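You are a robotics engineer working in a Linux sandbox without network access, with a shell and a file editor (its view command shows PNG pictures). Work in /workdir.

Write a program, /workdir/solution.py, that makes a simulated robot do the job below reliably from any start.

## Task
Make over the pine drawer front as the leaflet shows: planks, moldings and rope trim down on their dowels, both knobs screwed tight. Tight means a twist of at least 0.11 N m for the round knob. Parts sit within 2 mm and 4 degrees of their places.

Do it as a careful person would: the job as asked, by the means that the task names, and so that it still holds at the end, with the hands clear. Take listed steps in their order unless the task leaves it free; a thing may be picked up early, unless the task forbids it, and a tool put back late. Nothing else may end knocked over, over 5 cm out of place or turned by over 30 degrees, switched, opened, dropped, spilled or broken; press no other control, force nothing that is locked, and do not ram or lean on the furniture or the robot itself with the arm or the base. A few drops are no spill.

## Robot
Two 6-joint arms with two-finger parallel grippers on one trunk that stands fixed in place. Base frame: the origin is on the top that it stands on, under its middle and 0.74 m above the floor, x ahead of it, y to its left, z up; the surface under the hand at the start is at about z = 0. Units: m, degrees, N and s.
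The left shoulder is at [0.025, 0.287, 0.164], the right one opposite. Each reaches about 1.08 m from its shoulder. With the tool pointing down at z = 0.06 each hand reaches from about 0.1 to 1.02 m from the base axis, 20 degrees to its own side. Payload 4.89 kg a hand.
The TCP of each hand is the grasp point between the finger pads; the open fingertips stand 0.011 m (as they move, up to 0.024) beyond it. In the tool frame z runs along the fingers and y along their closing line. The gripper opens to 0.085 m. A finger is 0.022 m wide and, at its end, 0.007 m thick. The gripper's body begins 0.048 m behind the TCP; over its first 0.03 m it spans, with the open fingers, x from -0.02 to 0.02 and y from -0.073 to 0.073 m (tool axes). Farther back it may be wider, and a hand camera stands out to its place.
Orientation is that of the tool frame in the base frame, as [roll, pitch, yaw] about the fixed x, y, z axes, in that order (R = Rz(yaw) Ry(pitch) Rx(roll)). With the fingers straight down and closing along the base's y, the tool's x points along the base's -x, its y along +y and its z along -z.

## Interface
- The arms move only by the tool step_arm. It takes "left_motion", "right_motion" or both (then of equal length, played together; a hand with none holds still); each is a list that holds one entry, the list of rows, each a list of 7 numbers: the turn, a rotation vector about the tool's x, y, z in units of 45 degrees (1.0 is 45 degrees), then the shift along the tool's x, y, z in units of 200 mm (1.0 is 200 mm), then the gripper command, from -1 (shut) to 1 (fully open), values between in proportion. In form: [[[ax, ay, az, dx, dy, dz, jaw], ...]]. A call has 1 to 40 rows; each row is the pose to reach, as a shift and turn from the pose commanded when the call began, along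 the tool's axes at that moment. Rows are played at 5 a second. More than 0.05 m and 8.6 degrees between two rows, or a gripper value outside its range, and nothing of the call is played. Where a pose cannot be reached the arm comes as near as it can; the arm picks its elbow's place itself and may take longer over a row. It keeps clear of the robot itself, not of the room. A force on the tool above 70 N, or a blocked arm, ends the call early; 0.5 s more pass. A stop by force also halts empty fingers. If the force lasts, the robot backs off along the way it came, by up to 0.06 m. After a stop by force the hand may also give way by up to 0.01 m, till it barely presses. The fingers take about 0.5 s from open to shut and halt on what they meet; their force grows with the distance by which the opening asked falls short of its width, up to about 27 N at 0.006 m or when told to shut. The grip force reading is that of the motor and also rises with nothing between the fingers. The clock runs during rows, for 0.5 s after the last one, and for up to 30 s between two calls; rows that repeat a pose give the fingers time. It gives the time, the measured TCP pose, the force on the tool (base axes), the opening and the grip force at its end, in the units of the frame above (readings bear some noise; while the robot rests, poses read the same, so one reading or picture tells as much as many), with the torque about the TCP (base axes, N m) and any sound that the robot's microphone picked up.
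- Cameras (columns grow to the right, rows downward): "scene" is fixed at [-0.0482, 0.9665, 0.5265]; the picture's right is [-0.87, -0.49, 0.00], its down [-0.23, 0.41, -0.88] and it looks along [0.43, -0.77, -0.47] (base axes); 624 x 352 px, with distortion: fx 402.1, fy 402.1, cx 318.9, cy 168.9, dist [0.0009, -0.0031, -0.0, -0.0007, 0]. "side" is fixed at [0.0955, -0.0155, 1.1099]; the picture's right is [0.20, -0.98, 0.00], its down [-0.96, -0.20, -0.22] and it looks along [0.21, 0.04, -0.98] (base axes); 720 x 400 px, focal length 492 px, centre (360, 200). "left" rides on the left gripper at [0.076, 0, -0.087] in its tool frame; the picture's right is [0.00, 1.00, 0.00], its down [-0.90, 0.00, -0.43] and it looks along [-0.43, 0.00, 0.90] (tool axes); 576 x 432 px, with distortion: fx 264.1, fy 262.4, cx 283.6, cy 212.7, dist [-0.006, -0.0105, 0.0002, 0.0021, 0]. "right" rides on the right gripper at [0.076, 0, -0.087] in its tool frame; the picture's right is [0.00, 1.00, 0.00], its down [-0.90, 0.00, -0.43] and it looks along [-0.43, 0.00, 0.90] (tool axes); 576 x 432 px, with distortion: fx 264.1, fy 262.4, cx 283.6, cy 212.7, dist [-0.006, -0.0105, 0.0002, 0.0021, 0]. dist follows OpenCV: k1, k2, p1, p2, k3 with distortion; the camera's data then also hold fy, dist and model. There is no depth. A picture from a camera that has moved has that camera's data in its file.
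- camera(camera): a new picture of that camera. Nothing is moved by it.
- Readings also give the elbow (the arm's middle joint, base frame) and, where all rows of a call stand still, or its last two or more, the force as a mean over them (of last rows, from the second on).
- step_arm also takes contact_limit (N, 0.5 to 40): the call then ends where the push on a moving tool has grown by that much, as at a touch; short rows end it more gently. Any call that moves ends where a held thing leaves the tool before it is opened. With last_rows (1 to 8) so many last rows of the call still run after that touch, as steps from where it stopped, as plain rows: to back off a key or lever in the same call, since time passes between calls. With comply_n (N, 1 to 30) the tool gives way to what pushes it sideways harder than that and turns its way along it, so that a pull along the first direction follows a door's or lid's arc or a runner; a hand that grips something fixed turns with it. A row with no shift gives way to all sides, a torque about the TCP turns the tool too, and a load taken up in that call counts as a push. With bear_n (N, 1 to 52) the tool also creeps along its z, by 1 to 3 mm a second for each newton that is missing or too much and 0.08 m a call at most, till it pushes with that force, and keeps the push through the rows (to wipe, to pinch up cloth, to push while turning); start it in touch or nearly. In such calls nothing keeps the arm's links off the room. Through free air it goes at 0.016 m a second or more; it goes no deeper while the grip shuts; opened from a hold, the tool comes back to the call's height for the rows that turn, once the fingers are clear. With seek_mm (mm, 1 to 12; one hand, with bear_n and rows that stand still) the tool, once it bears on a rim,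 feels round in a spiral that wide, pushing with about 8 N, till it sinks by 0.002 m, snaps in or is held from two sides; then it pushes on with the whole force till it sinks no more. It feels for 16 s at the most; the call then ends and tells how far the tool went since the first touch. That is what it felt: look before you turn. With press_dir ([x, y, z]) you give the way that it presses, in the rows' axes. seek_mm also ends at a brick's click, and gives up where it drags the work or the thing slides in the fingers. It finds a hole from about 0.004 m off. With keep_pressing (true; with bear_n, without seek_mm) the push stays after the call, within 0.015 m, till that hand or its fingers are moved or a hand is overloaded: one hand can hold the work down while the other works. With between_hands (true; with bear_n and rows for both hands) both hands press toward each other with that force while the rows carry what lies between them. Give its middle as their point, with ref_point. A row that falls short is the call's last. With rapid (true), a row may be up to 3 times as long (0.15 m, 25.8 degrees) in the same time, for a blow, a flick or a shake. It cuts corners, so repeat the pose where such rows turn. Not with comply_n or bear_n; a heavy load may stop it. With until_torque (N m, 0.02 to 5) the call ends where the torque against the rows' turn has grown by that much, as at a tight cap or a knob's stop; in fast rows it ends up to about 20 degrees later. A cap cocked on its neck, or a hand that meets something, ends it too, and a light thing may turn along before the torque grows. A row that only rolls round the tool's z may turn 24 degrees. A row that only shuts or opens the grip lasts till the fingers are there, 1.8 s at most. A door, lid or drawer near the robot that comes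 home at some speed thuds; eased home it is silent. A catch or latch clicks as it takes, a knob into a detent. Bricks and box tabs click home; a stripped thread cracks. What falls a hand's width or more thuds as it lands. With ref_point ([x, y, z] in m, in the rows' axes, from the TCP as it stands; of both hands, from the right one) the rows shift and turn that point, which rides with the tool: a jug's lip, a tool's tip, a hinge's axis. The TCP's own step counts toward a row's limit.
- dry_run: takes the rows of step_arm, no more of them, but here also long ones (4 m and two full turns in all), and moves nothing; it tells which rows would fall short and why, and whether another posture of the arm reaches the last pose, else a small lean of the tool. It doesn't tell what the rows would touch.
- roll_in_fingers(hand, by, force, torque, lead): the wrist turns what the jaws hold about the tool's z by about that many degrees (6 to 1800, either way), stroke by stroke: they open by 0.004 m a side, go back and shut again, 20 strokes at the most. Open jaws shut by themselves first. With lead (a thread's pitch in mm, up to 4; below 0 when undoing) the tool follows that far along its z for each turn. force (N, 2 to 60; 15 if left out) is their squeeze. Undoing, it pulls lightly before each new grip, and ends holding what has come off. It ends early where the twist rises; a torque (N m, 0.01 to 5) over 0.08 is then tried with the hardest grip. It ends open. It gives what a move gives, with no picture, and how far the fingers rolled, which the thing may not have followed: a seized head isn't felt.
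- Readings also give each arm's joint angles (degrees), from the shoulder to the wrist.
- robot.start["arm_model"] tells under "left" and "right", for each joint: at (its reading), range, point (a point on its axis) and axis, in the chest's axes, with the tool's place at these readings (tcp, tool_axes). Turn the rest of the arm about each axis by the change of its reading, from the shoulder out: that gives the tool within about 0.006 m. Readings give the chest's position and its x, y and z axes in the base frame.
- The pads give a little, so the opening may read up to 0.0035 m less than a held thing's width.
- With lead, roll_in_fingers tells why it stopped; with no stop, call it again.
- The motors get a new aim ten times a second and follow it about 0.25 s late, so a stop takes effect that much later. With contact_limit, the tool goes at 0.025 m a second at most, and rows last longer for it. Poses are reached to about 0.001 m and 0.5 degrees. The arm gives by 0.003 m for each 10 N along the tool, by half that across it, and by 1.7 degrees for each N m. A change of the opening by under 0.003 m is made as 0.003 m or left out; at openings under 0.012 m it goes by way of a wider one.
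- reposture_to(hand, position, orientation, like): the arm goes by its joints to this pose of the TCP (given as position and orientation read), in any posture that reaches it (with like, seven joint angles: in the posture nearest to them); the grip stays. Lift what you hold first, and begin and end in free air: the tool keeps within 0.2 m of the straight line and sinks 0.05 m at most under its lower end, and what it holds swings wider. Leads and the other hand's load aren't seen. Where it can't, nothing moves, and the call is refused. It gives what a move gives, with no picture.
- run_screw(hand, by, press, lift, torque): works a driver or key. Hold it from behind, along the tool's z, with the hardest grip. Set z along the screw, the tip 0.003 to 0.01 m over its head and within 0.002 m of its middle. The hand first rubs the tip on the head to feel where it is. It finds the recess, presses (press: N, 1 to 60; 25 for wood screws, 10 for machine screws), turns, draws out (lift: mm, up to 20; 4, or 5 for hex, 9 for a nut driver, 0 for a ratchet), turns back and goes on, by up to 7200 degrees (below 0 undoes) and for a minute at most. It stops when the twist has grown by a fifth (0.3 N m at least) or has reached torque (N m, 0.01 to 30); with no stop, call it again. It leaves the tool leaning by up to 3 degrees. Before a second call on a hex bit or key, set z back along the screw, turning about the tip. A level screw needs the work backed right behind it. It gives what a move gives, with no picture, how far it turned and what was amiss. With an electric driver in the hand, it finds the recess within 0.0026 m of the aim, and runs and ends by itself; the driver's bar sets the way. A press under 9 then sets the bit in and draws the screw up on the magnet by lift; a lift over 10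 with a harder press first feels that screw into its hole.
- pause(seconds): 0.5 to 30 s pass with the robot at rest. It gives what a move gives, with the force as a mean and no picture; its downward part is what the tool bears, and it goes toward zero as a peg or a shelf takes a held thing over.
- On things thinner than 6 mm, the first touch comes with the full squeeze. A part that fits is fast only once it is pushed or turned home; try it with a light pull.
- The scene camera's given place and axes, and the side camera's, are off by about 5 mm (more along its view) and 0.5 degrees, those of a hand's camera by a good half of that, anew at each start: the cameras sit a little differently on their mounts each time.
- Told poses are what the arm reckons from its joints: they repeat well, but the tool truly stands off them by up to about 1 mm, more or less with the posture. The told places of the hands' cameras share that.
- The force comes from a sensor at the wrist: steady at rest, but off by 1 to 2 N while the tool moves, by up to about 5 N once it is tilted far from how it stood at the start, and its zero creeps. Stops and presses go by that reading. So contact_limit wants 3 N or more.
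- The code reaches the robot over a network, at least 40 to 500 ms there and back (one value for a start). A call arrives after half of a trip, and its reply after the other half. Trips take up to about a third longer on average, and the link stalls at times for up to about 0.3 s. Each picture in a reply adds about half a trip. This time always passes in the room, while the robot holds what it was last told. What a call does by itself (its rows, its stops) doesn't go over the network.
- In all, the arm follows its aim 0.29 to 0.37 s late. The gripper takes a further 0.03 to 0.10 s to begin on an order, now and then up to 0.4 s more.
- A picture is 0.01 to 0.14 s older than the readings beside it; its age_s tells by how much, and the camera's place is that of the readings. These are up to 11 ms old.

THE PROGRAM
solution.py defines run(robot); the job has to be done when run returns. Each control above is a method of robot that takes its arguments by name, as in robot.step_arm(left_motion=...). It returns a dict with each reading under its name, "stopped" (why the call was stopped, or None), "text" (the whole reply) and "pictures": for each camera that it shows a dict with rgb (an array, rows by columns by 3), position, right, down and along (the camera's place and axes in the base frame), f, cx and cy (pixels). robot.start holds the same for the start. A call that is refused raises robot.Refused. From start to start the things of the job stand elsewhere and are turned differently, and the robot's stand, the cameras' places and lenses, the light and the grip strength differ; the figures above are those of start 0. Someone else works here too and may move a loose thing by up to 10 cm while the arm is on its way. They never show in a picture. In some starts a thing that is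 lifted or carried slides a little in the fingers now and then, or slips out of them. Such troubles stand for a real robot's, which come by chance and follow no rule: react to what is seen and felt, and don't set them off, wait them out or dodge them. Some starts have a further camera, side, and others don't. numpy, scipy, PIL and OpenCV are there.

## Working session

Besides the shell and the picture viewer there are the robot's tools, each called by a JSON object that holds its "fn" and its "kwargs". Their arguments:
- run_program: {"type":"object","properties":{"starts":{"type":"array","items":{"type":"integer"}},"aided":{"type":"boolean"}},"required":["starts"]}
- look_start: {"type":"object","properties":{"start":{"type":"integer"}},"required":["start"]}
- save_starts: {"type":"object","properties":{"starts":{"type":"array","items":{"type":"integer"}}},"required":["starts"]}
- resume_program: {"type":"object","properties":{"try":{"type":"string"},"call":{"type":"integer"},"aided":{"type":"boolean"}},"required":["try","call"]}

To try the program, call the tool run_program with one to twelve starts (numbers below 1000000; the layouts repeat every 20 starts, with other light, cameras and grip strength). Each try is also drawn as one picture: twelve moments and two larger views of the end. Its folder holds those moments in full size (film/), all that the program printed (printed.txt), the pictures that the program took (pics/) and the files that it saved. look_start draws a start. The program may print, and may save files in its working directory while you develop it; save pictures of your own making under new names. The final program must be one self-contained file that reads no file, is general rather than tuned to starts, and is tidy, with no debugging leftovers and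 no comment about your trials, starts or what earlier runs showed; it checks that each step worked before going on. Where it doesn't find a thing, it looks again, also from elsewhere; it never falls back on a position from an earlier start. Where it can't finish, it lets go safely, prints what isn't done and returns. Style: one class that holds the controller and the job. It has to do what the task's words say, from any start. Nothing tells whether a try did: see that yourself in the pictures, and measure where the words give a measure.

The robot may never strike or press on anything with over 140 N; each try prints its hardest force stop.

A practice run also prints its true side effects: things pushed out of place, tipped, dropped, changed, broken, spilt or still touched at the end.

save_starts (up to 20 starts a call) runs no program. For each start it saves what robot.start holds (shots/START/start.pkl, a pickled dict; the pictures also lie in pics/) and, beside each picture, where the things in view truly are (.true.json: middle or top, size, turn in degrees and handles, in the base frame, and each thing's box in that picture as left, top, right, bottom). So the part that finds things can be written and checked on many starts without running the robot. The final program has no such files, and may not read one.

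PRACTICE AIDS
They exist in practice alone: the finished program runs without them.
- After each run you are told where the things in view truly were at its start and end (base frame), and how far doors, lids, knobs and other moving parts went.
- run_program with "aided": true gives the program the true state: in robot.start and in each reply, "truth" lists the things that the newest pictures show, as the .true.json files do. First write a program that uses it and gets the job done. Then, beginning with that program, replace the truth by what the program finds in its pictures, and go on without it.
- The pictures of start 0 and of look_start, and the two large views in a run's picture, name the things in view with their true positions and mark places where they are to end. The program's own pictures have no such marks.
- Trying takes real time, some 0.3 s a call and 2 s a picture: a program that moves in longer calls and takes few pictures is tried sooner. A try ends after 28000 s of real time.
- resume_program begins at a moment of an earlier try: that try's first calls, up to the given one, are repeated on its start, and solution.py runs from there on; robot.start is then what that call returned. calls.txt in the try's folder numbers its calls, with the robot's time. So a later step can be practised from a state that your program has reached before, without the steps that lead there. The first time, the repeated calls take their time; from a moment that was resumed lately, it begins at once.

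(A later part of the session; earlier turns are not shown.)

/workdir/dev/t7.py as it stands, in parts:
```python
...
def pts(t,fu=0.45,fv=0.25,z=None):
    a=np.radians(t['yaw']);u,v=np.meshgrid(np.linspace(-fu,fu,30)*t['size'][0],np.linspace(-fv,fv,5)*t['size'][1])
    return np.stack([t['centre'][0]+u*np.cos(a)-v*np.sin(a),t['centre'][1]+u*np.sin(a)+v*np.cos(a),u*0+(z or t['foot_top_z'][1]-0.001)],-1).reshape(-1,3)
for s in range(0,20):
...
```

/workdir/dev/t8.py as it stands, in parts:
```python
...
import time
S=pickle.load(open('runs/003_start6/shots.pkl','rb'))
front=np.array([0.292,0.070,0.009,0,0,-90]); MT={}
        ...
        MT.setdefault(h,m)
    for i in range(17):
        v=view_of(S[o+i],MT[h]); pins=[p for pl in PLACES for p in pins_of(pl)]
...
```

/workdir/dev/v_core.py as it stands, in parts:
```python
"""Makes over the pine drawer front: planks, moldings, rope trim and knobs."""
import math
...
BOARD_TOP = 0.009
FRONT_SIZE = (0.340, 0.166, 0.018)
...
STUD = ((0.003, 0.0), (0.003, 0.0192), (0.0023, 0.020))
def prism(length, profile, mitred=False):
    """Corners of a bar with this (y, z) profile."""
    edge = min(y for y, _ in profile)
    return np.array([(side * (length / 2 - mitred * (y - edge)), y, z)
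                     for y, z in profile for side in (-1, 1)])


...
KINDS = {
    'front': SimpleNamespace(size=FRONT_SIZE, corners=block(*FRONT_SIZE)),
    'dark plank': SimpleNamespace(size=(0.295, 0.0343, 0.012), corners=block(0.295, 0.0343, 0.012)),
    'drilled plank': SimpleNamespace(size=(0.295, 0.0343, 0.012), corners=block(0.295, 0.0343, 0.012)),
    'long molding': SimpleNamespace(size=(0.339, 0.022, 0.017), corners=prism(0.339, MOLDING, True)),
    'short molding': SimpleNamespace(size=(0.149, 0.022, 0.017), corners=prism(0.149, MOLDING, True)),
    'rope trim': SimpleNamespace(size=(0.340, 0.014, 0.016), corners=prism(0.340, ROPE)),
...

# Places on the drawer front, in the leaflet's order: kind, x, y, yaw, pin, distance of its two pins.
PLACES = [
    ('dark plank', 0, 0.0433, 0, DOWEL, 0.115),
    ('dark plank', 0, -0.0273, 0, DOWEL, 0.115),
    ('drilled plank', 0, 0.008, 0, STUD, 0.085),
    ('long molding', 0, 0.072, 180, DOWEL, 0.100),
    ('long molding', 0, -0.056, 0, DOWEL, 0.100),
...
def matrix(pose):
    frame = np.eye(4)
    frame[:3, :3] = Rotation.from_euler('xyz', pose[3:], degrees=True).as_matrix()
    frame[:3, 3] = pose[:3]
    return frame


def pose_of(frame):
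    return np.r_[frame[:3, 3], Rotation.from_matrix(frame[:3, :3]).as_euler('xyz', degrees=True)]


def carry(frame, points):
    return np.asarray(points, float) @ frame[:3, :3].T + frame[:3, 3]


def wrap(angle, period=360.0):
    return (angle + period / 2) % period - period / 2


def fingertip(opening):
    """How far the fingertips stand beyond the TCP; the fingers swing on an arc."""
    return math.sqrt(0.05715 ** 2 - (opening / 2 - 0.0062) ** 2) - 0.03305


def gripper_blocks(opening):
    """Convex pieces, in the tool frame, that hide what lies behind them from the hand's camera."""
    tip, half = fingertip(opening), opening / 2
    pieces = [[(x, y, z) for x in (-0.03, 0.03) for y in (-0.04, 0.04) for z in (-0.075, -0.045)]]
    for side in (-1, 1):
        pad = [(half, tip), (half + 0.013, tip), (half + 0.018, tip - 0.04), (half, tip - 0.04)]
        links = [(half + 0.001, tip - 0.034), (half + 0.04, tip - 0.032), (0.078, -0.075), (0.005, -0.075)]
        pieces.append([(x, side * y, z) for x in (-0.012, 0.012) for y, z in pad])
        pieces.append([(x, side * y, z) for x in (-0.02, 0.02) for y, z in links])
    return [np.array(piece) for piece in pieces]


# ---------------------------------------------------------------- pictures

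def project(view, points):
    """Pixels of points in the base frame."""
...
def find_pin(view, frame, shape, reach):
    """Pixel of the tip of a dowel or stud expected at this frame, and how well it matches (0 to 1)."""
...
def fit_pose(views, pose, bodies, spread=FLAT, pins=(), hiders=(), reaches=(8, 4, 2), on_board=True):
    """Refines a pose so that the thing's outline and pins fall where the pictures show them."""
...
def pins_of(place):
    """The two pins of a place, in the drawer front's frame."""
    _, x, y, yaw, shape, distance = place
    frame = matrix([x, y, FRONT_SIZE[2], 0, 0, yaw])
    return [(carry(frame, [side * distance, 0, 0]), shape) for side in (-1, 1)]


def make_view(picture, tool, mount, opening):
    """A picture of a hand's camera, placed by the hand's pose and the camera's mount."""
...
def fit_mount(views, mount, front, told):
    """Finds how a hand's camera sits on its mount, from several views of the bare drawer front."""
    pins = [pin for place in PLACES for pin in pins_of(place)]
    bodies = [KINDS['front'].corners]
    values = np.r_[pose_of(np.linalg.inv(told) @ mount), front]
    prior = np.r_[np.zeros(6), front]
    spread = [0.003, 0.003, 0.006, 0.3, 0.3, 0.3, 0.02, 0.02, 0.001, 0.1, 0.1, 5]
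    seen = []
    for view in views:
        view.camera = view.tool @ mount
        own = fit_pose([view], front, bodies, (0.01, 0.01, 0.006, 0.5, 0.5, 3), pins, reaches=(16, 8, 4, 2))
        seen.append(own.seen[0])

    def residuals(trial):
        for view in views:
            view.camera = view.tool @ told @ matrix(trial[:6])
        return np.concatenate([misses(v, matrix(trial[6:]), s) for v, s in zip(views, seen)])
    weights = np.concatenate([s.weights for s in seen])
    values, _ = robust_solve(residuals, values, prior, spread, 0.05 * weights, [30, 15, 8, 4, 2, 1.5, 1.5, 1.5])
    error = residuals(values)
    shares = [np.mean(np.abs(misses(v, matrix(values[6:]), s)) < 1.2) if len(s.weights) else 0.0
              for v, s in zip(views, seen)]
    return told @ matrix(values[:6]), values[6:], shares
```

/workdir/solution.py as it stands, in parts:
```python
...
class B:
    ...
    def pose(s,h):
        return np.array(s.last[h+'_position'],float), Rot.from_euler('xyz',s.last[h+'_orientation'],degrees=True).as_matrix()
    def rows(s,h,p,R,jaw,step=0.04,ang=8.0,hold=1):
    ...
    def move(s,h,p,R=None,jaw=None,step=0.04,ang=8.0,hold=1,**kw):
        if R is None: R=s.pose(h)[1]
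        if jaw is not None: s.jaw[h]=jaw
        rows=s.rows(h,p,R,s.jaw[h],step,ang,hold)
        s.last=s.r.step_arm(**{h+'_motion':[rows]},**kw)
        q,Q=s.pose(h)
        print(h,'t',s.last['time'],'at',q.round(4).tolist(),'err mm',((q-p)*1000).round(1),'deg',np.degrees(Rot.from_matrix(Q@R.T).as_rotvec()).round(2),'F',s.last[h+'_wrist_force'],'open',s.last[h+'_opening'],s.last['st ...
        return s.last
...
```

View /workdir/pics/m1.png

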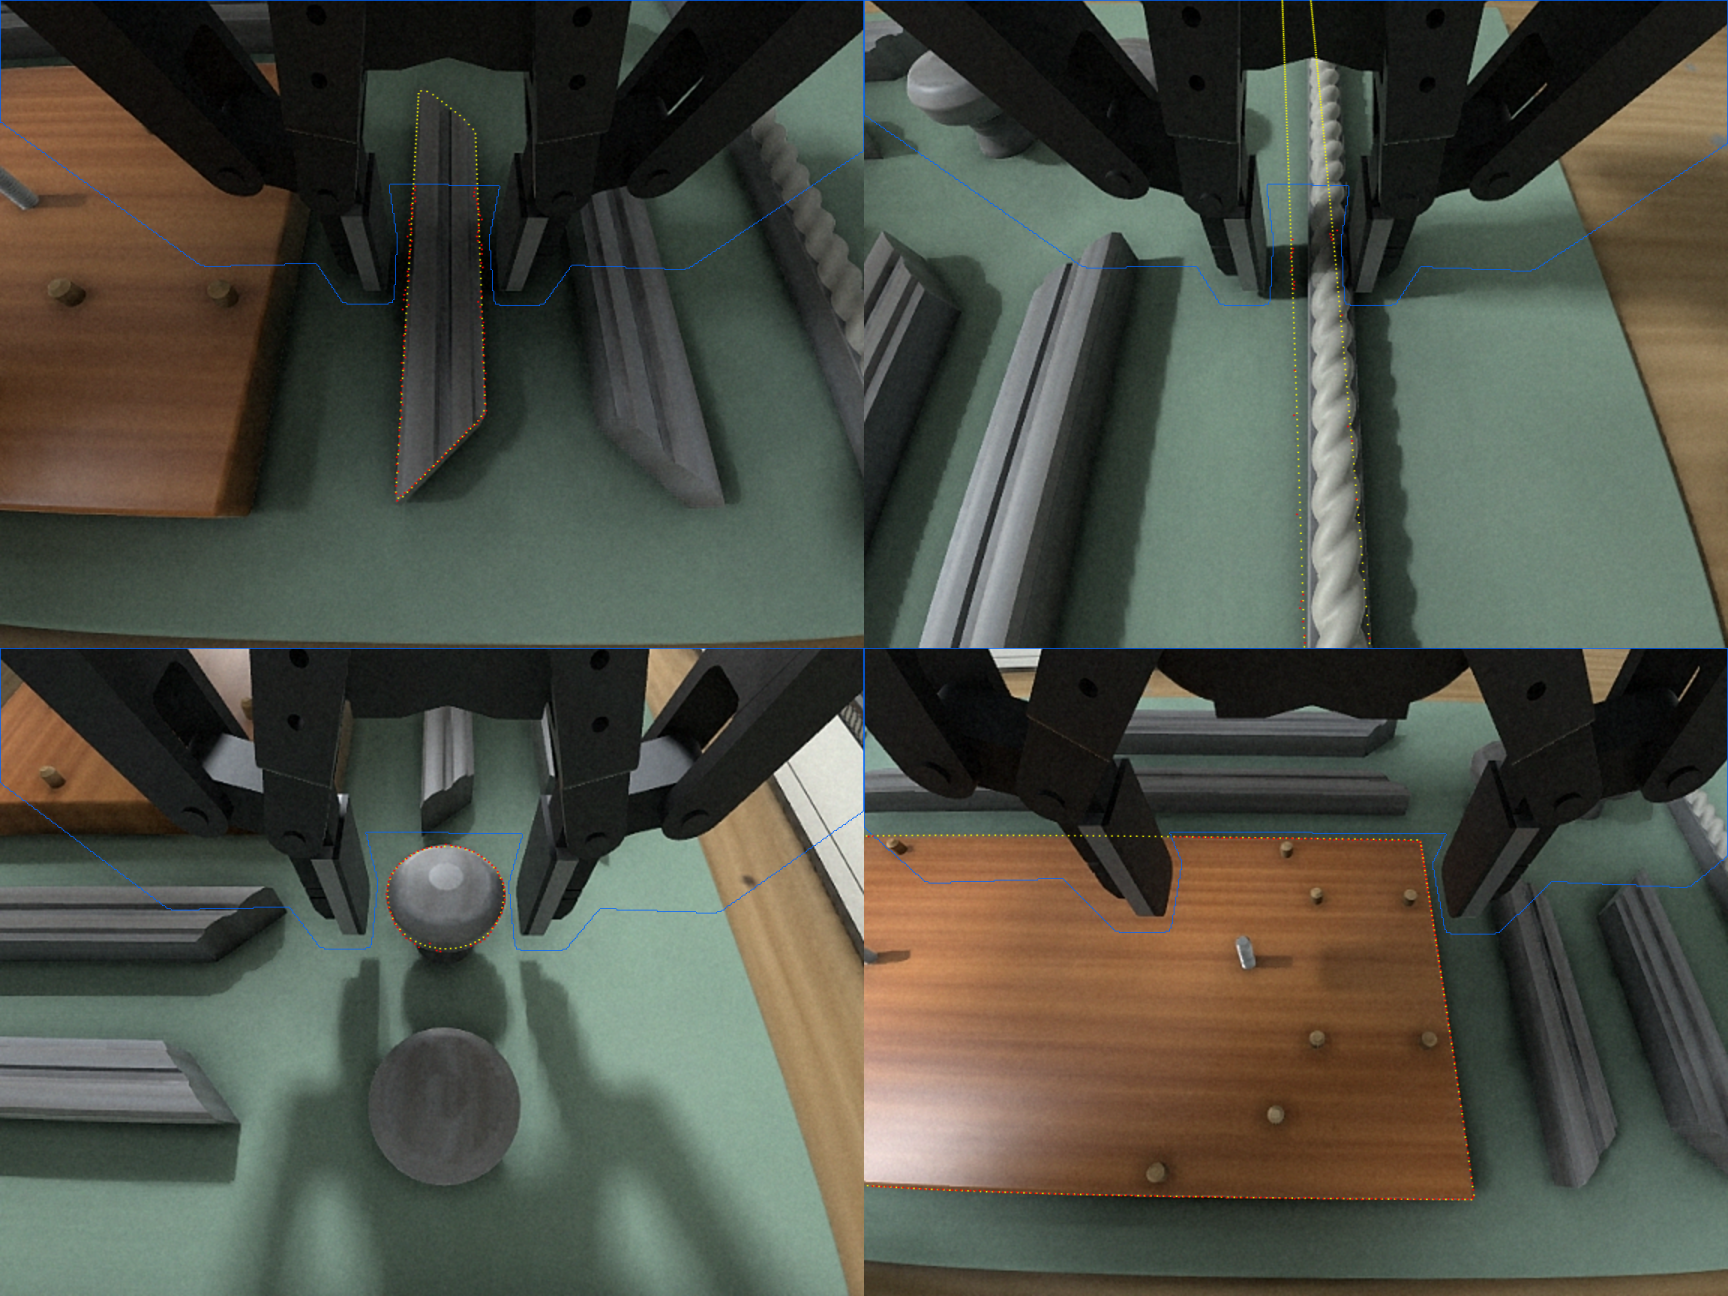

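```bash
cd /workdir; python3 - <<'E'
s=open('dev/v_core.py').read()
s=s.replace("for x in (-0.03, 0.03) for y in (-0.04, 0.04) for z in (-0.075, -0.045)]]","for x in (-0.019, 0.019) for y in (-0.04, 0.04) for z in (-0.075, -0.05)]]")
s=s.replace("links = [(half + 0.001, tip - 0.034), (half + 0.04, tip - 0.032), (0.078, -0.075), (0.005, -0.075)]","links = [(half + 0.004, tip - 0.036), (half + 0.034, tip - 0.038), (0.072, -0.075), (0.01, -0.075)]")
s=s.replace("for x in (-0.02, 0.02) for y, z in links","for x in (-0.016, 0.016) for y, z in links")
s=s.replace("# Places on the drawer","FACE = prism(0.3396, [(-0.0828, 0.0177), (0.0828, 0.0177)])   # the drawer front's top face\n\n# Places on the drawer")
s=s.replace("bodies = [KINDS['front'].corners]","bodies = [FACE]")
open('dev/v_core.py','w').write(s)
s=open('dev/t8.py').read().replace("KINDS['front'].corners","FACE").replace("for i in range(17):","for i in (3,4,9,10,14,15):")
open('dev/t8.py','w').write(s)
E
python3 dev/t8.py | cut -c1-200
cat > dev/ctl0.py <<'E'

import pickle
DOWN = np.diag([-1.0, 1.0, -1.0, 1.0])
def tool_frame(pose): return matrix(pose) @ DOWN
def shifted(pose, x=0, y=0, z=0):
    a = math.radians(pose[5])
    return np.add(pose, [x * math.cos(a) - y * math.sin(a), x * math.sin(a) + y * math.cos(a), z, 0, 0, 0])
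def mm(p): return np.round(np.asarray(p)*[1e3,1e3,1e3,1,1,1],2).tolist()

class Job:
    def __init__(self, robot):
        self.robot = robot; self.reading = robot.start
        self.aim = {}; self.jaw = {}; self.told = {}; self.mount = {}; self.shots=[]
        for hand in ('left', 'right'):
            self.aim[hand] = np.zeros(6); self.aim[hand] = self.where(hand); self.jaw[hand] = 0.085
            self.told[hand]=np.eye(4); self.told[hand][:3,:3]=Rotation.from_matrix(np.c_[[0,1,0],[-0.9026,0,-0.4305],[-0.4305,0,0.9026]]).as_matrix(); self.told[hand][:3,3]=[0.0765,0,-0.087]
            self.mount[hand]=self.told[hand]
        self.seated=[]
    def tool(self, hand):
        return matrix(np.r_[self.reading[hand + '_position'], self.reading[hand + '_orientation']])
    def where(self, hand):
        pose = pose_of(self.tool(hand) @ DOWN)
        pose[5] = self.aim[hand][5] + wrap(pose[5] - self.aim[hand][5])
        return pose
    def move(self, hand, *stops, opening=None, step=0.035, rest=1, **options):
        if opening is not None: self.jaw[hand] = opening
        here, path = self.aim[hand], []
        for stop in stops:
            change = np.asarray(stop, float) - here
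            count = max(math.ceil(max(np.linalg.norm(change[:3]) / step, np.linalg.norm(change[3:]) / 7.5)), 1)
            path += [here + change * k / count for k in range(1, count + 1)]
            here = path[-1]
        path += [here] * rest
        while path:
            part, path = path[:22], path[22:]
            back = np.linalg.inv(tool_frame(self.aim[hand]))
            rows = [back @ tool_frame(pose) for pose in part]
            jaw = float(np.clip(2 * self.jaw[hand] / 0.085 - 1, -1, 1))
            rows = [(Rotation.from_matrix(r[:3, :3]).as_rotvec(degrees=True) / 45).tolist() + (r[:3, 3] / 0.2).tolist() + [jaw] for r in rows]
            self.reading = self.robot.step_arm(**{hand + '_motion': [rows]}, **options)
            self.aim[hand] = part[-1]
            if self.reading['stopped']:
                self.aim[hand] = self.where(hand)
                print('   STOP',self.reading['stopped'][:120])
                return False
        error = self.where(hand) - self.aim[hand]
        big=np.linalg.norm(error[:3]) > 0.003 or np.abs(error[3:]).max() > 1.5
        if big: print('   SHORT',mm(error),self.reading['text'][-200:])
        if big or (stops and not options): self.aim[hand] = self.aim[hand] + error * (1 if big else 0.3)
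        return True
    def settle(self, hand, pose):
        self.move(hand, pose)
        for _ in range(4):
            error = self.where(hand) - pose
            if np.abs(error[:2]).max() < 0.0003 and np.abs(error[3:]).max() < 0.16: break
            self.aim[hand] = self.aim[hand] + 0.5 * error
            self.move(hand, shifted(pose, z=0.003), pose)
    def look(self, hand, tag=''):
        r=self.robot.camera(camera=hand)
        self.truth=r.get('truth',[])
        self.shots.append(dict(hand=hand,tag=tag,pic=r['pictures'][hand],mount=self.mount[hand],read={k:v for k,v in self.reading.items() if k not in('pictures','text')},truth=r.get('truth')))
        return make_view(r['pictures'][hand], self.tool(hand), self.mount[hand], self.reading[hand + '_opening'])
    def log(self,hand,msg):
        r=self.reading; print(f"[{r['time']}] {msg}",mm(self.where(hand)),'F',r[hand+'_wrist_force'],'T',r[hand+'_torque'],'o',r[hand+'_opening'],r[hand+'_grasp_force'],[l for l in r['text'].split('\n') if 'sound' in l or 'hear' in l or 'click' in l] or '')
    def tr(self,kind,near):
        c=[t for t in self.truth if t['name'].endswith(kind)]
        if not c: return None
        t=min(c,key=lambda t:np.linalg.norm(np.array(t['centre'][:2])-near[:2])); return t['centre'],t['yaw'],t['tilt'],t['foot_top_z']
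    def heading(self,hand,p):
        s=1 if hand=='left' else -1; d=np.array(p[:2])-[0.06,0.42*s]
        return math.degrees(math.atan2(d[1],d[0])+s*math.asin(min(0.133/np.linalg.norm(d),1)))
    def yaw_for(self,hand,p,yaw):
        h=self.heading(hand,p); return h+wrap(yaw-h)
    def park(self,hand):
        s=1 if hand=='left' else -1
        a=self.aim[hand].copy(); a[2]=max(a[2],0.16)
        self.move(hand,a,[0.38,0.36*s,0.24,0,0,0],opening=0.085)
    def calibrate(self,hand):
        c=self.front; V=[]
        for dy,yaw,z,lean,dx in((0,0,0.165,25,0.05),(-0.1,0,0.095,0,0.02),(-0.07,90,0.095,0,0),(0.07,-90,0.095,0,0),(0.1,0,0.095,0,0.02)):
            self.move(hand,[c[0]+dx,c[1]+dy,z,0,lean,yaw],opening=0.085,rest=2); V.append(self.look(hand,'cal'))
        self.mount[hand],self.front,sh=fit_mount(V,self.mount[hand],self.front,self.told[hand])
        print('mount',hand,mm(pose_of(np.linalg.inv(self.told[hand])@self.mount[hand])),mm(self.front),np.round(sh,2))
        self.front[3:5]=0; self.front[2]=BOARD_TOP
    def place_frame(self,place): return matrix([place[1],place[2],FRONT_SIZE[2],0,0,place[3]])
    def see_front(self,hand,hiders=()):
        v=self.look(hand,'front')
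        pins=[p for pl in PLACES if pl not in self.seated for p in pins_of(pl)]
        hid=list(hiders)+[carry(matrix(self.front)@self.place_frame(pl),KINDS[pl[0]].corners) for pl in self.seated]
        f=fit_pose([v],self.front,[FACE],(0.002,0.002,0,0,0,1),pins,hid)
        print('   front',mm(f.pose),'doubt',mm(f.doubt),round(f.share,2),f.pins,len(f.seen[0].weights))
        self.front=f.pose
        return v
    def touch(self,hand,pose,depth,limit=4):
        self.move(hand,pose)
        self.move(hand,shifted(pose,z=-depth),step=0.002,rest=0,contact_limit=limit)
        return self.where(hand)[2]+0
    def part(self,hand,place,pose,t):
        kind=place[0]; K=KINDS[kind]; L,W,H=K.size
        goal=pose_of(matrix(self.front)@self.place_frame(place))
        turn=wrap(goal[5]-pose[5],360 if 'molding' in kind else 180)
        opts=[]
        for flip in(0,180):
            y=self.yaw_for(hand,pose,pose[5]+flip)
            for tn in ((turn,) if 'molding' in kind else (turn,turn+180,turn-180)):
                opts.append((max(abs(y-self.heading(hand,pose)),abs(y+tn-self.heading(hand,goal)))+0.1*abs(tn),y,tn))
        _,yaw,turn=min(opts)
        tip=fingertip(W)
        at=lambda p,z:np.array([p[0],p[1],p[2]+z+tip,0,0,yaw+wrap(p[5]-yaw,180)])
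        up=self.aim[hand].copy(); up[2]=max(up[2],0.12)
        V=[]
        for x in ((L/2-0.01,0) if L>0.2 else (0,)):
            self.move(hand,*([up] if not V else []),shifted(at(pose,0.065),x),opening=0.07,rest=2); V.append(self.look(hand,'pick '+kind))
        f=fit_pose(V,pose,[K.corners],reaches=(14,8,4,2)); print(kind,'seen',mm(f.pose),mm(f.doubt),round(f.share,2),self.tr(kind,pose)); pose=f.pose
        self.move(hand,at(pose,H+0.008),opening=W+0.012)
        self.settle(hand,at(pose,t))
        self.move(hand,opening=0,rest=3); self.log(hand,'gripped')
        v=self.look(hand,'grip '+kind)
        grip=self.where(hand); guess=pose.copy(); 
        f=fit_pose([v],pose,[K.corners],(0.0005,0.0005,0,0,0,1),reaches=(6,3,2)); 
        held=np.linalg.inv(matrix(grip))@matrix(f.pose); print('   in hand',mm(pose_of(held)),round(f.share,2),'before',mm(pose_of(np.linalg.inv(matrix(grip))@matrix(pose))))
        h=pose_of(np.linalg.inv(matrix(grip))@matrix(pose)); h[1]=0; h[3:5]=0; h[5]=180*round(h[5]/180); held=matrix(h)
        self.move(hand,shifted(grip,z=0.06),step=0.02); self.log(hand,'lifted')
        v=self.look(hand,'lift '+kind)
        f=fit_pose([v],pose_of(matrix(self.where(hand))@held),[K.corners],(0.001,0.001,0.002,0,2,1),reaches=(6,3,2),on_board=False)
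        print('   lifted in hand',mm(pose_of(np.linalg.inv(matrix(self.where(hand)))@matrix(f.pose))),round(f.share,2),self.tr(kind,pose))
        def over(z):
            g=pose_of(matrix(self.front)@self.place_frame(place)); g[2]+=z
            if 'molding' not in kind: g[5]+=180*round(wrap(yaw+turn+h[5]-g[5])/180)
            p=pose_of(matrix(g)@np.linalg.inv(held)); p[5]=yaw+turn+wrap(p[5]-yaw-turn); return p
        self.move(hand,shifted(over(0.055),-0.07 if L>0.2 else 0),rest=2)
        self.see_front(hand,[carry(matrix(self.where(hand))@held,K.corners)])
        pin=place[4][2][1]
        self.move(hand,over(pin+0.02))
        self.settle(hand,over(pin+0.004)); self.log(hand,'hover')
        v=self.look(hand,'hover '+kind)
        f=fit_pose([v],pose_of(matrix(self.where(hand))@held),[K.corners],(0.001,0.001,0.002,0,2,1),reaches=(6,3,2),on_board=False)
        print('   hover in hand',mm(pose_of(np.linalg.inv(matrix(self.where(hand)))@matrix(f.pose))),round(f.share,2),self.tr(kind,over(0)),'goal',mm(over(0)))
        self.move(hand,over(-0.002),step=0.002,rest=0,contact_limit=5); self.log(hand,'down; h=%.1f'%((self.where(hand)[2]-over(0)[2])*1000))
        self.look(hand,'down '+kind); print('   ',self.tr(kind,over(0)))
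        self.move(hand,opening=W+0.008,rest=2); self.log(hand,'released')
        self.move(hand,over(0.06)); self.look(hand,'released '+kind); print('   ',self.tr(kind,over(0)))
        base=over(0); base[2]=BOARD_TOP+FRONT_SIZE[2]+H+fingertip(0)
        self.move(hand,opening=0,rest=1)
        for x in ((0,) if place[4] is STUD else (0,place[5],-place[5])):
            self.move(hand,shifted(base,x,z=0.02),shifted(base,x,z=0.01))
            self.move(hand,shifted(base,x,z=-0.004),step=0.002,rest=0,contact_limit=4); self.log(hand,'touch; h=%.1f'%((self.where(hand)[2]-base[2])*1000))
            self.move(hand,rest=5,bear_n=20); self.log(hand,'press; h=%.1f'%((self.where(hand)[2]-base[2])*1000))
            self.aim[hand]=self.where(hand)
            self.move(hand,shifted(base,x,z=0.02))
        self.move(hand,over(0.07),opening=0.07); self.look(hand,'pressed '+kind); print('   ',self.tr(kind,over(0)),self.tr('front',self.front))
        self.seated.append(place)
    def knob(self,hand,pose,side):
        K=KINDS['knob']; tip=fingertip(0.036); yaw=90
        at=lambda p,z:np.array([p[0],p[1],p[2]+z+tip,0,0,yaw])
        up=self.aim[hand].copy(); up[2]=max(up[2],0.12)
        self.move(hand,up,at(pose,0.07),opening=0.06,rest=2); f=fit_pose([self.look(hand,'pick knob')],pose,[K.corners],(0.02,0.02,0,0,0,0),reaches=(14,8,4,2)); pose=f.pose
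        print('knob',mm(pose),f.share,self.tr('knob',pose))
        self.move(hand,at(pose,0.04),opening=0.05); self.settle(hand,at(pose,0.018)); self.move(hand,opening=0,rest=3); self.log(hand,'gripped')
        self.move(hand,at(pose,0.08)); yaw=0
        stud=lambda:carry(matrix(self.front),[side*0.085,0.008,0.038])
        self.move(hand,shifted(at(stud(),0.018+0.02),0.04),rest=2)
        v=self.look(hand,'stud'); px,m=find_pin(v,matrix(np.r_[stud()-[0,0,0.008],0,0,0]),((0.003,0),(0.003,0.0072),(0.0023,0.008)),5); print('   stud',px-project(v,stud()),m)
        self.settle(hand,at(stud(),0.018+0.004)); self.look(hand,'hover knob'); print('   ',self.tr('knob',stud()),stud())
        self.move(hand,at(stud(),0.018-0.009),step=0.002,rest=0,contact_limit=4); self.log(hand,'down h=%.1f'%((self.where(hand)[2]-at(stud(),0.018)[2])*1000))
        self.look(hand,'down knob'); print('   ',self.tr('knob',stud()))
        for k in range(4):
            self.reading=self.robot.roll_in_fingers(hand=hand,by=720,force=20,torque=0.16,lead=1.0)
            print(self.reading['text'][self.reading['text'].find('chest axes'):], {k:v for k,v in self.reading.items() if not k.startswith(('left','right','chest','text','truth'))})
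            self.log(hand,'rolled h=%.1f'%((self.where(hand)[2]-at(stud(),0.018)[2])*1000)); self.look(hand,'rolled'); print('   ',self.tr('knob',stud()))
        self.aim[hand]=self.where(hand); self.move(hand,shifted(self.aim[hand],z=0.06),opening=0.055)
    def run(self):
        T=self.robot.start['truth']
        g=lambda n:sorted([np.array([*t['centre'][:2],BOARD_TOP,0,0,t['yaw']]) for t in T if t['name'].endswith(n)],key=lambda p:p[0]+p[1])
        self.front=g('front')[0]
        for h in('left','right'):
            a=self.aim[h].copy(); a[0]=0.42; self.move(h,a); self.park(h)
        self.calibrate('right'); self.park('right'); self.calibrate('left')
        self.part('left',PLACES[0],g('dark plank')[0],0.003)
        self.part('left',PLACES[1],g('dark plank')[1],0.003)
        self.part('left',PLACES[2],g('drilled plank')[0],0.006)
        self.park('left')
        self.part('right',PLACES[3],g('long molding')[1],0.009)
        self.part('right',PLACES[4],g('long molding')[0],0.009)
        self.part('right',PLACES[5],g('short molding')[1],0.009)
        self.part('right',PLACES[6],g('short molding')[0],0.009)
        self.part('right',PLACES[7],g('rope trim')[0],0.012)
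        self.knob('right',g('knob')[1],-1)
        self.knob('right',g('knob')[0],1)
        self.park('right')
def run(robot):
    j=Job(robot)
    try: j.run()
    finally: pickle.dump(j.shots,open('shots.pkl','wb'))
E
cat dev/v_core.py dev/ctl0.py > solution.py
```

```text
left 13 [ 1.4797 -0.271  -2.1897  0.0912 -0.0977 -0.0536] [292.2314  70.1633   8.3883  -0.0178  -0.0253 -90.4375] work [ 1.37  1.26 -1.74] [1.   1.   1.   1.   1.   1.   0.99 0.99 1.   1.   0.69 0.99 
left 6 [ 1.4228  0.1901 -2.7414  0.1383 -0.0733 -0.0663] [292.2176  70.2129   9.0492  -0.0269  -0.0278 -90.4217] work [ 1.29  1.27 -2.37] [1.   1.   1.   1.   1.   0.76] 0.4
left 3 [-0.044  -0.4613 -2.5551 -0.0042 -0.0731 -0.0709] [292.2296  68.8321   8.8926  -0.0043  -0.0104 -90.3943] work [ 1.51 -0.2  -2.11] [1. 1. 1.] 0.2
left 3 [ 1.2963  0.0104 -2.1525  0.0834 -0.0218 -0.0194] [292.2719  70.3686   8.6068  -0.0005   0.0215 -90.4572] work [ 1.09  1.25 -1.84] [1.   1.   0.96] 0.2
left 5 [ 1.4158 -0.5743 -2.237   0.0258 -0.0916 -0.0272] [292.1697  70.1067   8.313    0.0031  -0.0306 -90.4708] work [ 1.53  1.2  -1.74] [1.   1.   0.99 1.   1.  ] 0.3
3 [292.24  69.95 -90.42] 1.0 7 [292.24  69.98 -90.43]
4 [292.17  70.31 -90.46] 1.0 7 [292.15  70.33 -90.47]
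9 [292.2   69.77 -90.47] 1.0 8 [292.12  69.57 -90.48]
10 [292.11  70.72 -90.51] 0.98 5 [292.04  70.98 -90.53]
14 [292.45  70.74 -90.48] 0.89 4 [292.45  69.28 -90.46]
15 [292.29  70.55 -90.44] 0.86 3 [292.28  68.87 -90.45]
right 13 [ 1.6738  1.3167 -0.3588  0.0386  0.0296 -0.271 ] [292.2746  70.4031   8.674   -0.0149   0.0084 -90.4146] work [-0.95  1.83 -0.84] [1.   1.   1.   1.   1.   1.   1.   1.   1.   1.   0.66 1.  
right 6 [ 1.6984  1.2393 -0.0317  0.0348  0.0465 -0.3257] [292.2465  70.538    8.327    0.0011  -0.0069 -90.3595] work [-1.03  1.92 -0.52] [1.   1.   1.   1.   1.   0.87] 0.4
right 3 [ 1.731   1.1546 -0.3258 -0.0458  0.003  -0.0376] [292.6364  70.3847   8.8074   0.0011   0.0116 -90.6256] work [-1.    1.75 -0.85] [1. 1. 1.] 0.2
right 3 [ 2.113   1.3595 -0.0632  0.0539  0.0087 -0.1867] [292.2906  70.672    8.3926  -0.0011   0.02   -90.5079] work [-1.09  2.19 -0.57] [1.   1.   0.97] 0.2
right 5 [ 1.4734  1.2704 -0.7644  0.0276  0.0657 -0.2551] [292.2704  70.4407   8.9836  -0.0195   0.0016 -90.4362] work [-0.76  1.72 -1.2 ] [1. 1. 1. 1. 1.] 0.3
3 [292.46  70.42 -90.4 ] 0.99 7 [292.58  70.35 -90.43]
4 [292.38  70.53 -90.43] 1.0 7 [292.41  70.87 -90.47]
9 [292.11  70.58 -90.5 ] 1.0 8 [292.09  70.33 -90.49]
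10 [291.99  70.89 -90.44] 0.99 4 [291.95  71.15 -90.41]
14 [292.38  70.39 -90.46] 0.97 4 [292.35  69.81 -90.46]
15 [292.19  70.81 -90.38] 0.91 3 [292.18  69.87 -90.39]
short molding right [  0.2875  -0.1495   0.009    0.       0.     179.4265] [0.0002 0.0001 0.     0.     0.     0.0847] 0.7634408602150538
rope trim right [ 0.354  -0.2774  0.009   0.      0.      1.3869] [0.02   0.0005 0.     0.     0.     0.5306] 0.043010752688172046
knob right [ 0.4203 -0.1506  0.009   0.      0.     -1.4327] [0.0001 0.0001 0.     0.     0.     3.2311] 0.8076923076923077
front right [  0.2922   0.0708   0.009    0.       0.     -90.3704] [0.0001 0.0001 0.     0.     0.     0.0353] 0.948905109489051
```

{"fn": "run_program", "kwargs": {"starts": [1], "aided": true}}

```text
start 1: the program ran to its end; ended at 758 s after 395 calls; force stops 0; side effects: none; picture: runs/005_start1/film.png
truly, at the start (base frame, m): pine drawer front middle [0.297, 0.081, 0.028], turned -93.0 degrees; long molding middle [0.427, 0.074, 0.018], turned -93.0 degrees; long molding middle [0.481, 0.071, 0.018], turned 87.0 degrees; short molding middle [0.28, -0.138, 0.018], turned 177.0 degrees; short molding middle [0.277, -0.194, 0.018], turned -3.0 degrees; drilled plank middle [0.365, 0.373, 0.015], turned -3.0 degrees; dark plank middle [0.361, 0.306, 0.015], turned -3.0 degrees; dark plank middle [0.368, 0.44, 0.015], turned -3.0 degrees; rope trim middle [0.344, -0.267, 0.017], turned -3.0 degrees; round knob middle [0.415, -0.146, 0.026], turned -93.0 degrees; round knob middle [0.412, -0.208, 0.026], turned -93.0 degrees; drawer front leaflet middle [0.673, 0.071, 0.133], turned -90.0 degrees; drawer front work board middle [0.361, 0.077, 0.005], turned -93.0 degrees
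truly, at the end (base frame, m): pine drawer front middle [0.295, 0.081, 0.028], turned -92.0 degrees; long molding middle [0.239, 0.083, 0.036], turned -92.0 degrees; long molding middle [0.367, 0.078, 0.036], turned 88.0 degrees; short molding middle [0.309, 0.239, 0.036], turned 178.0 degrees; short molding middle [0.297, -0.078, 0.036], turned -2.0 degrees; drilled plank middle [0.304, 0.08, 0.033], turned -92.0 degrees; dark plank middle [0.338, 0.079, 0.033], turned -92.0 degrees; dark plank middle [0.268, 0.082, 0.033], turned -92.0 degrees; rope trim middle [0.221, 0.1, 0.042], turned 88.0 degrees; round knob middle [0.306, 0.166, 0.056], turned 156.0 degrees; round knob middle [0.343, -0.022, 0.059], turned 4.0 degrees; drawer front work board middle [0.362, 0.078, 0.005], turned -93.0 degrees; drawer front leaflet middle [0.673, 0.071, 0.133], turned -90.0 degrees
ist at the wrist rose to the torque asked for', 'time': 703.3, 'fingers rolled': 0.0, 'strokes': 2, 'pictures': {}}
[703.3] rolled h=-9.8 [307.4, 166.0, 78.1, 0.7, 0.0, -9.9] F [-0.2, 0.3, -0.9] T [-0.04, -0.02, 0.0] o 0.0521 0.0 
    ([0.306, 0.166, 0.056], 156.0, 0, [0.039, 0.074])
knob [412.99, -207.39, 9.0, 0.0, 0.0, -93.0] 0.9056603773584906 ([0.412, -0.207, 0.026], -93.0, 0, [0.009, 0.044])
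[715.0] gripped [413.1, -207.6, 50.6, 0.1, 0.0, 90.1] F [0.1, -0.3, -0.4] T [0.05, -0.02, 0.0] o 0.036 42.1 
   stud [-0.25 -0.9 ] 0.955685688134317
    ([0.303, -0.004, 0.108], 168.0, 3, [0.09, 0.127]) [ 0.30166879 -0.00369376  0.047     ]
[724.3] down h=-9.0 [302.2, -3.3, 78.9, 0.1, 0.0, -0.1] F [-0.5, -0.5, 0.0] T [0.07, -0.08, 0.01] o 0.0331 35.4 
    ([0.303, -0.004, 0.096], 168.0, 3, [0.077, 0.114])
chest axes: [[1.0, 0.0, 0.0], [0.0, 1.0, 0.0], [0.0, 0.0, 1.0]]
fingers rolled: 110.0
strokes: 2
stopped: the grip shut on nothing {'stopped': 'the grip shut on nothing', 'time': 745.3, 'fingers rolled': 110.0, 'strokes': 2, 'pictures': {}}
[745.3] rolled h=-12.9 [301.1, -3.5, 75.0, -0.5, 0.0, 69.9] F [-0.6, -0.5, 0.5] T [0.09, -0.08, 0.0] o 0.0 34.8 
    ([0.343, -0.022, 0.059], 3.0, 158, [0.035, 0.082])
chest axes: [[1.0, 0.0, 0.0], [0.0, 1.0, 0.0], [0.0, 0.0, 1.0]]
fingers rolled: 0.0
strokes: 0
stopped: the jaws are shut, and hold nothing {'stopped': 'the jaws are shut, and hold nothing', 'time': 747.8, 'fingers rolled': 0.0, 'strokes': 0, 'pictures': {}}
[747.8] rolled h=-12.9 [301.1, -3.5, 75.0, -0.5, 0.0, 69.9] F [-0.4, -0.2, 0.4] T [0.04, -0.05, 0.0] o 0.0 34.6 
    ([0.343, -0.022, 0.059], 3.0, 158, [0.035, 0.082])
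chest axes: [[1.0, 0.0, 0.0], [0.0, 1.0, 0.0], [0.0, 0.0, 1.0]]
fingers rolled: 0.0
strokes: 0
stopped: the jaws are shut, and hold nothing {'stopped': 'the jaws are shut, and hold nothing', 'time': 750.3, 'fingers rolled': 0.0, 'strokes': 0, 'pictures': {}}
[750.3] rolled h=-12.8 [301.1, -3.5, 75.1, -0.5, 0.0, 69.9] F [-0.5, -0.4, 0.2] T [0.06, -0.07, 0.01] o 0.0 35.4 
    ([0.343, -0.022, 0.059], 3.0, 158, [0.035, 0.082])
chest axes: [[1.0, 0.0, 0.0], [0.0, 1.0, 0.0], [0.0, 0.0, 1.0]]
fingers rolled: 0.0
strokes: 0
stopped: the jaws are shut, and hold nothing {'stopped': 'the jaws are shut, and hold nothing', 'time': 752.8, 'fingers rolled': 0.0, 'strokes': 0, 'pictures': {}}
[752.8] rolled h=-12.8 [301.1, -3.5, 75.1, -0.5, 0.0, 69.9] F [-0.3, -0.2, 0.0] T [0.04, -0.04, 0.0] o 0.0 34.5 
    ([0.343, -0.022, 0.059], 3.0, 158, [0.035, 0.082])
```

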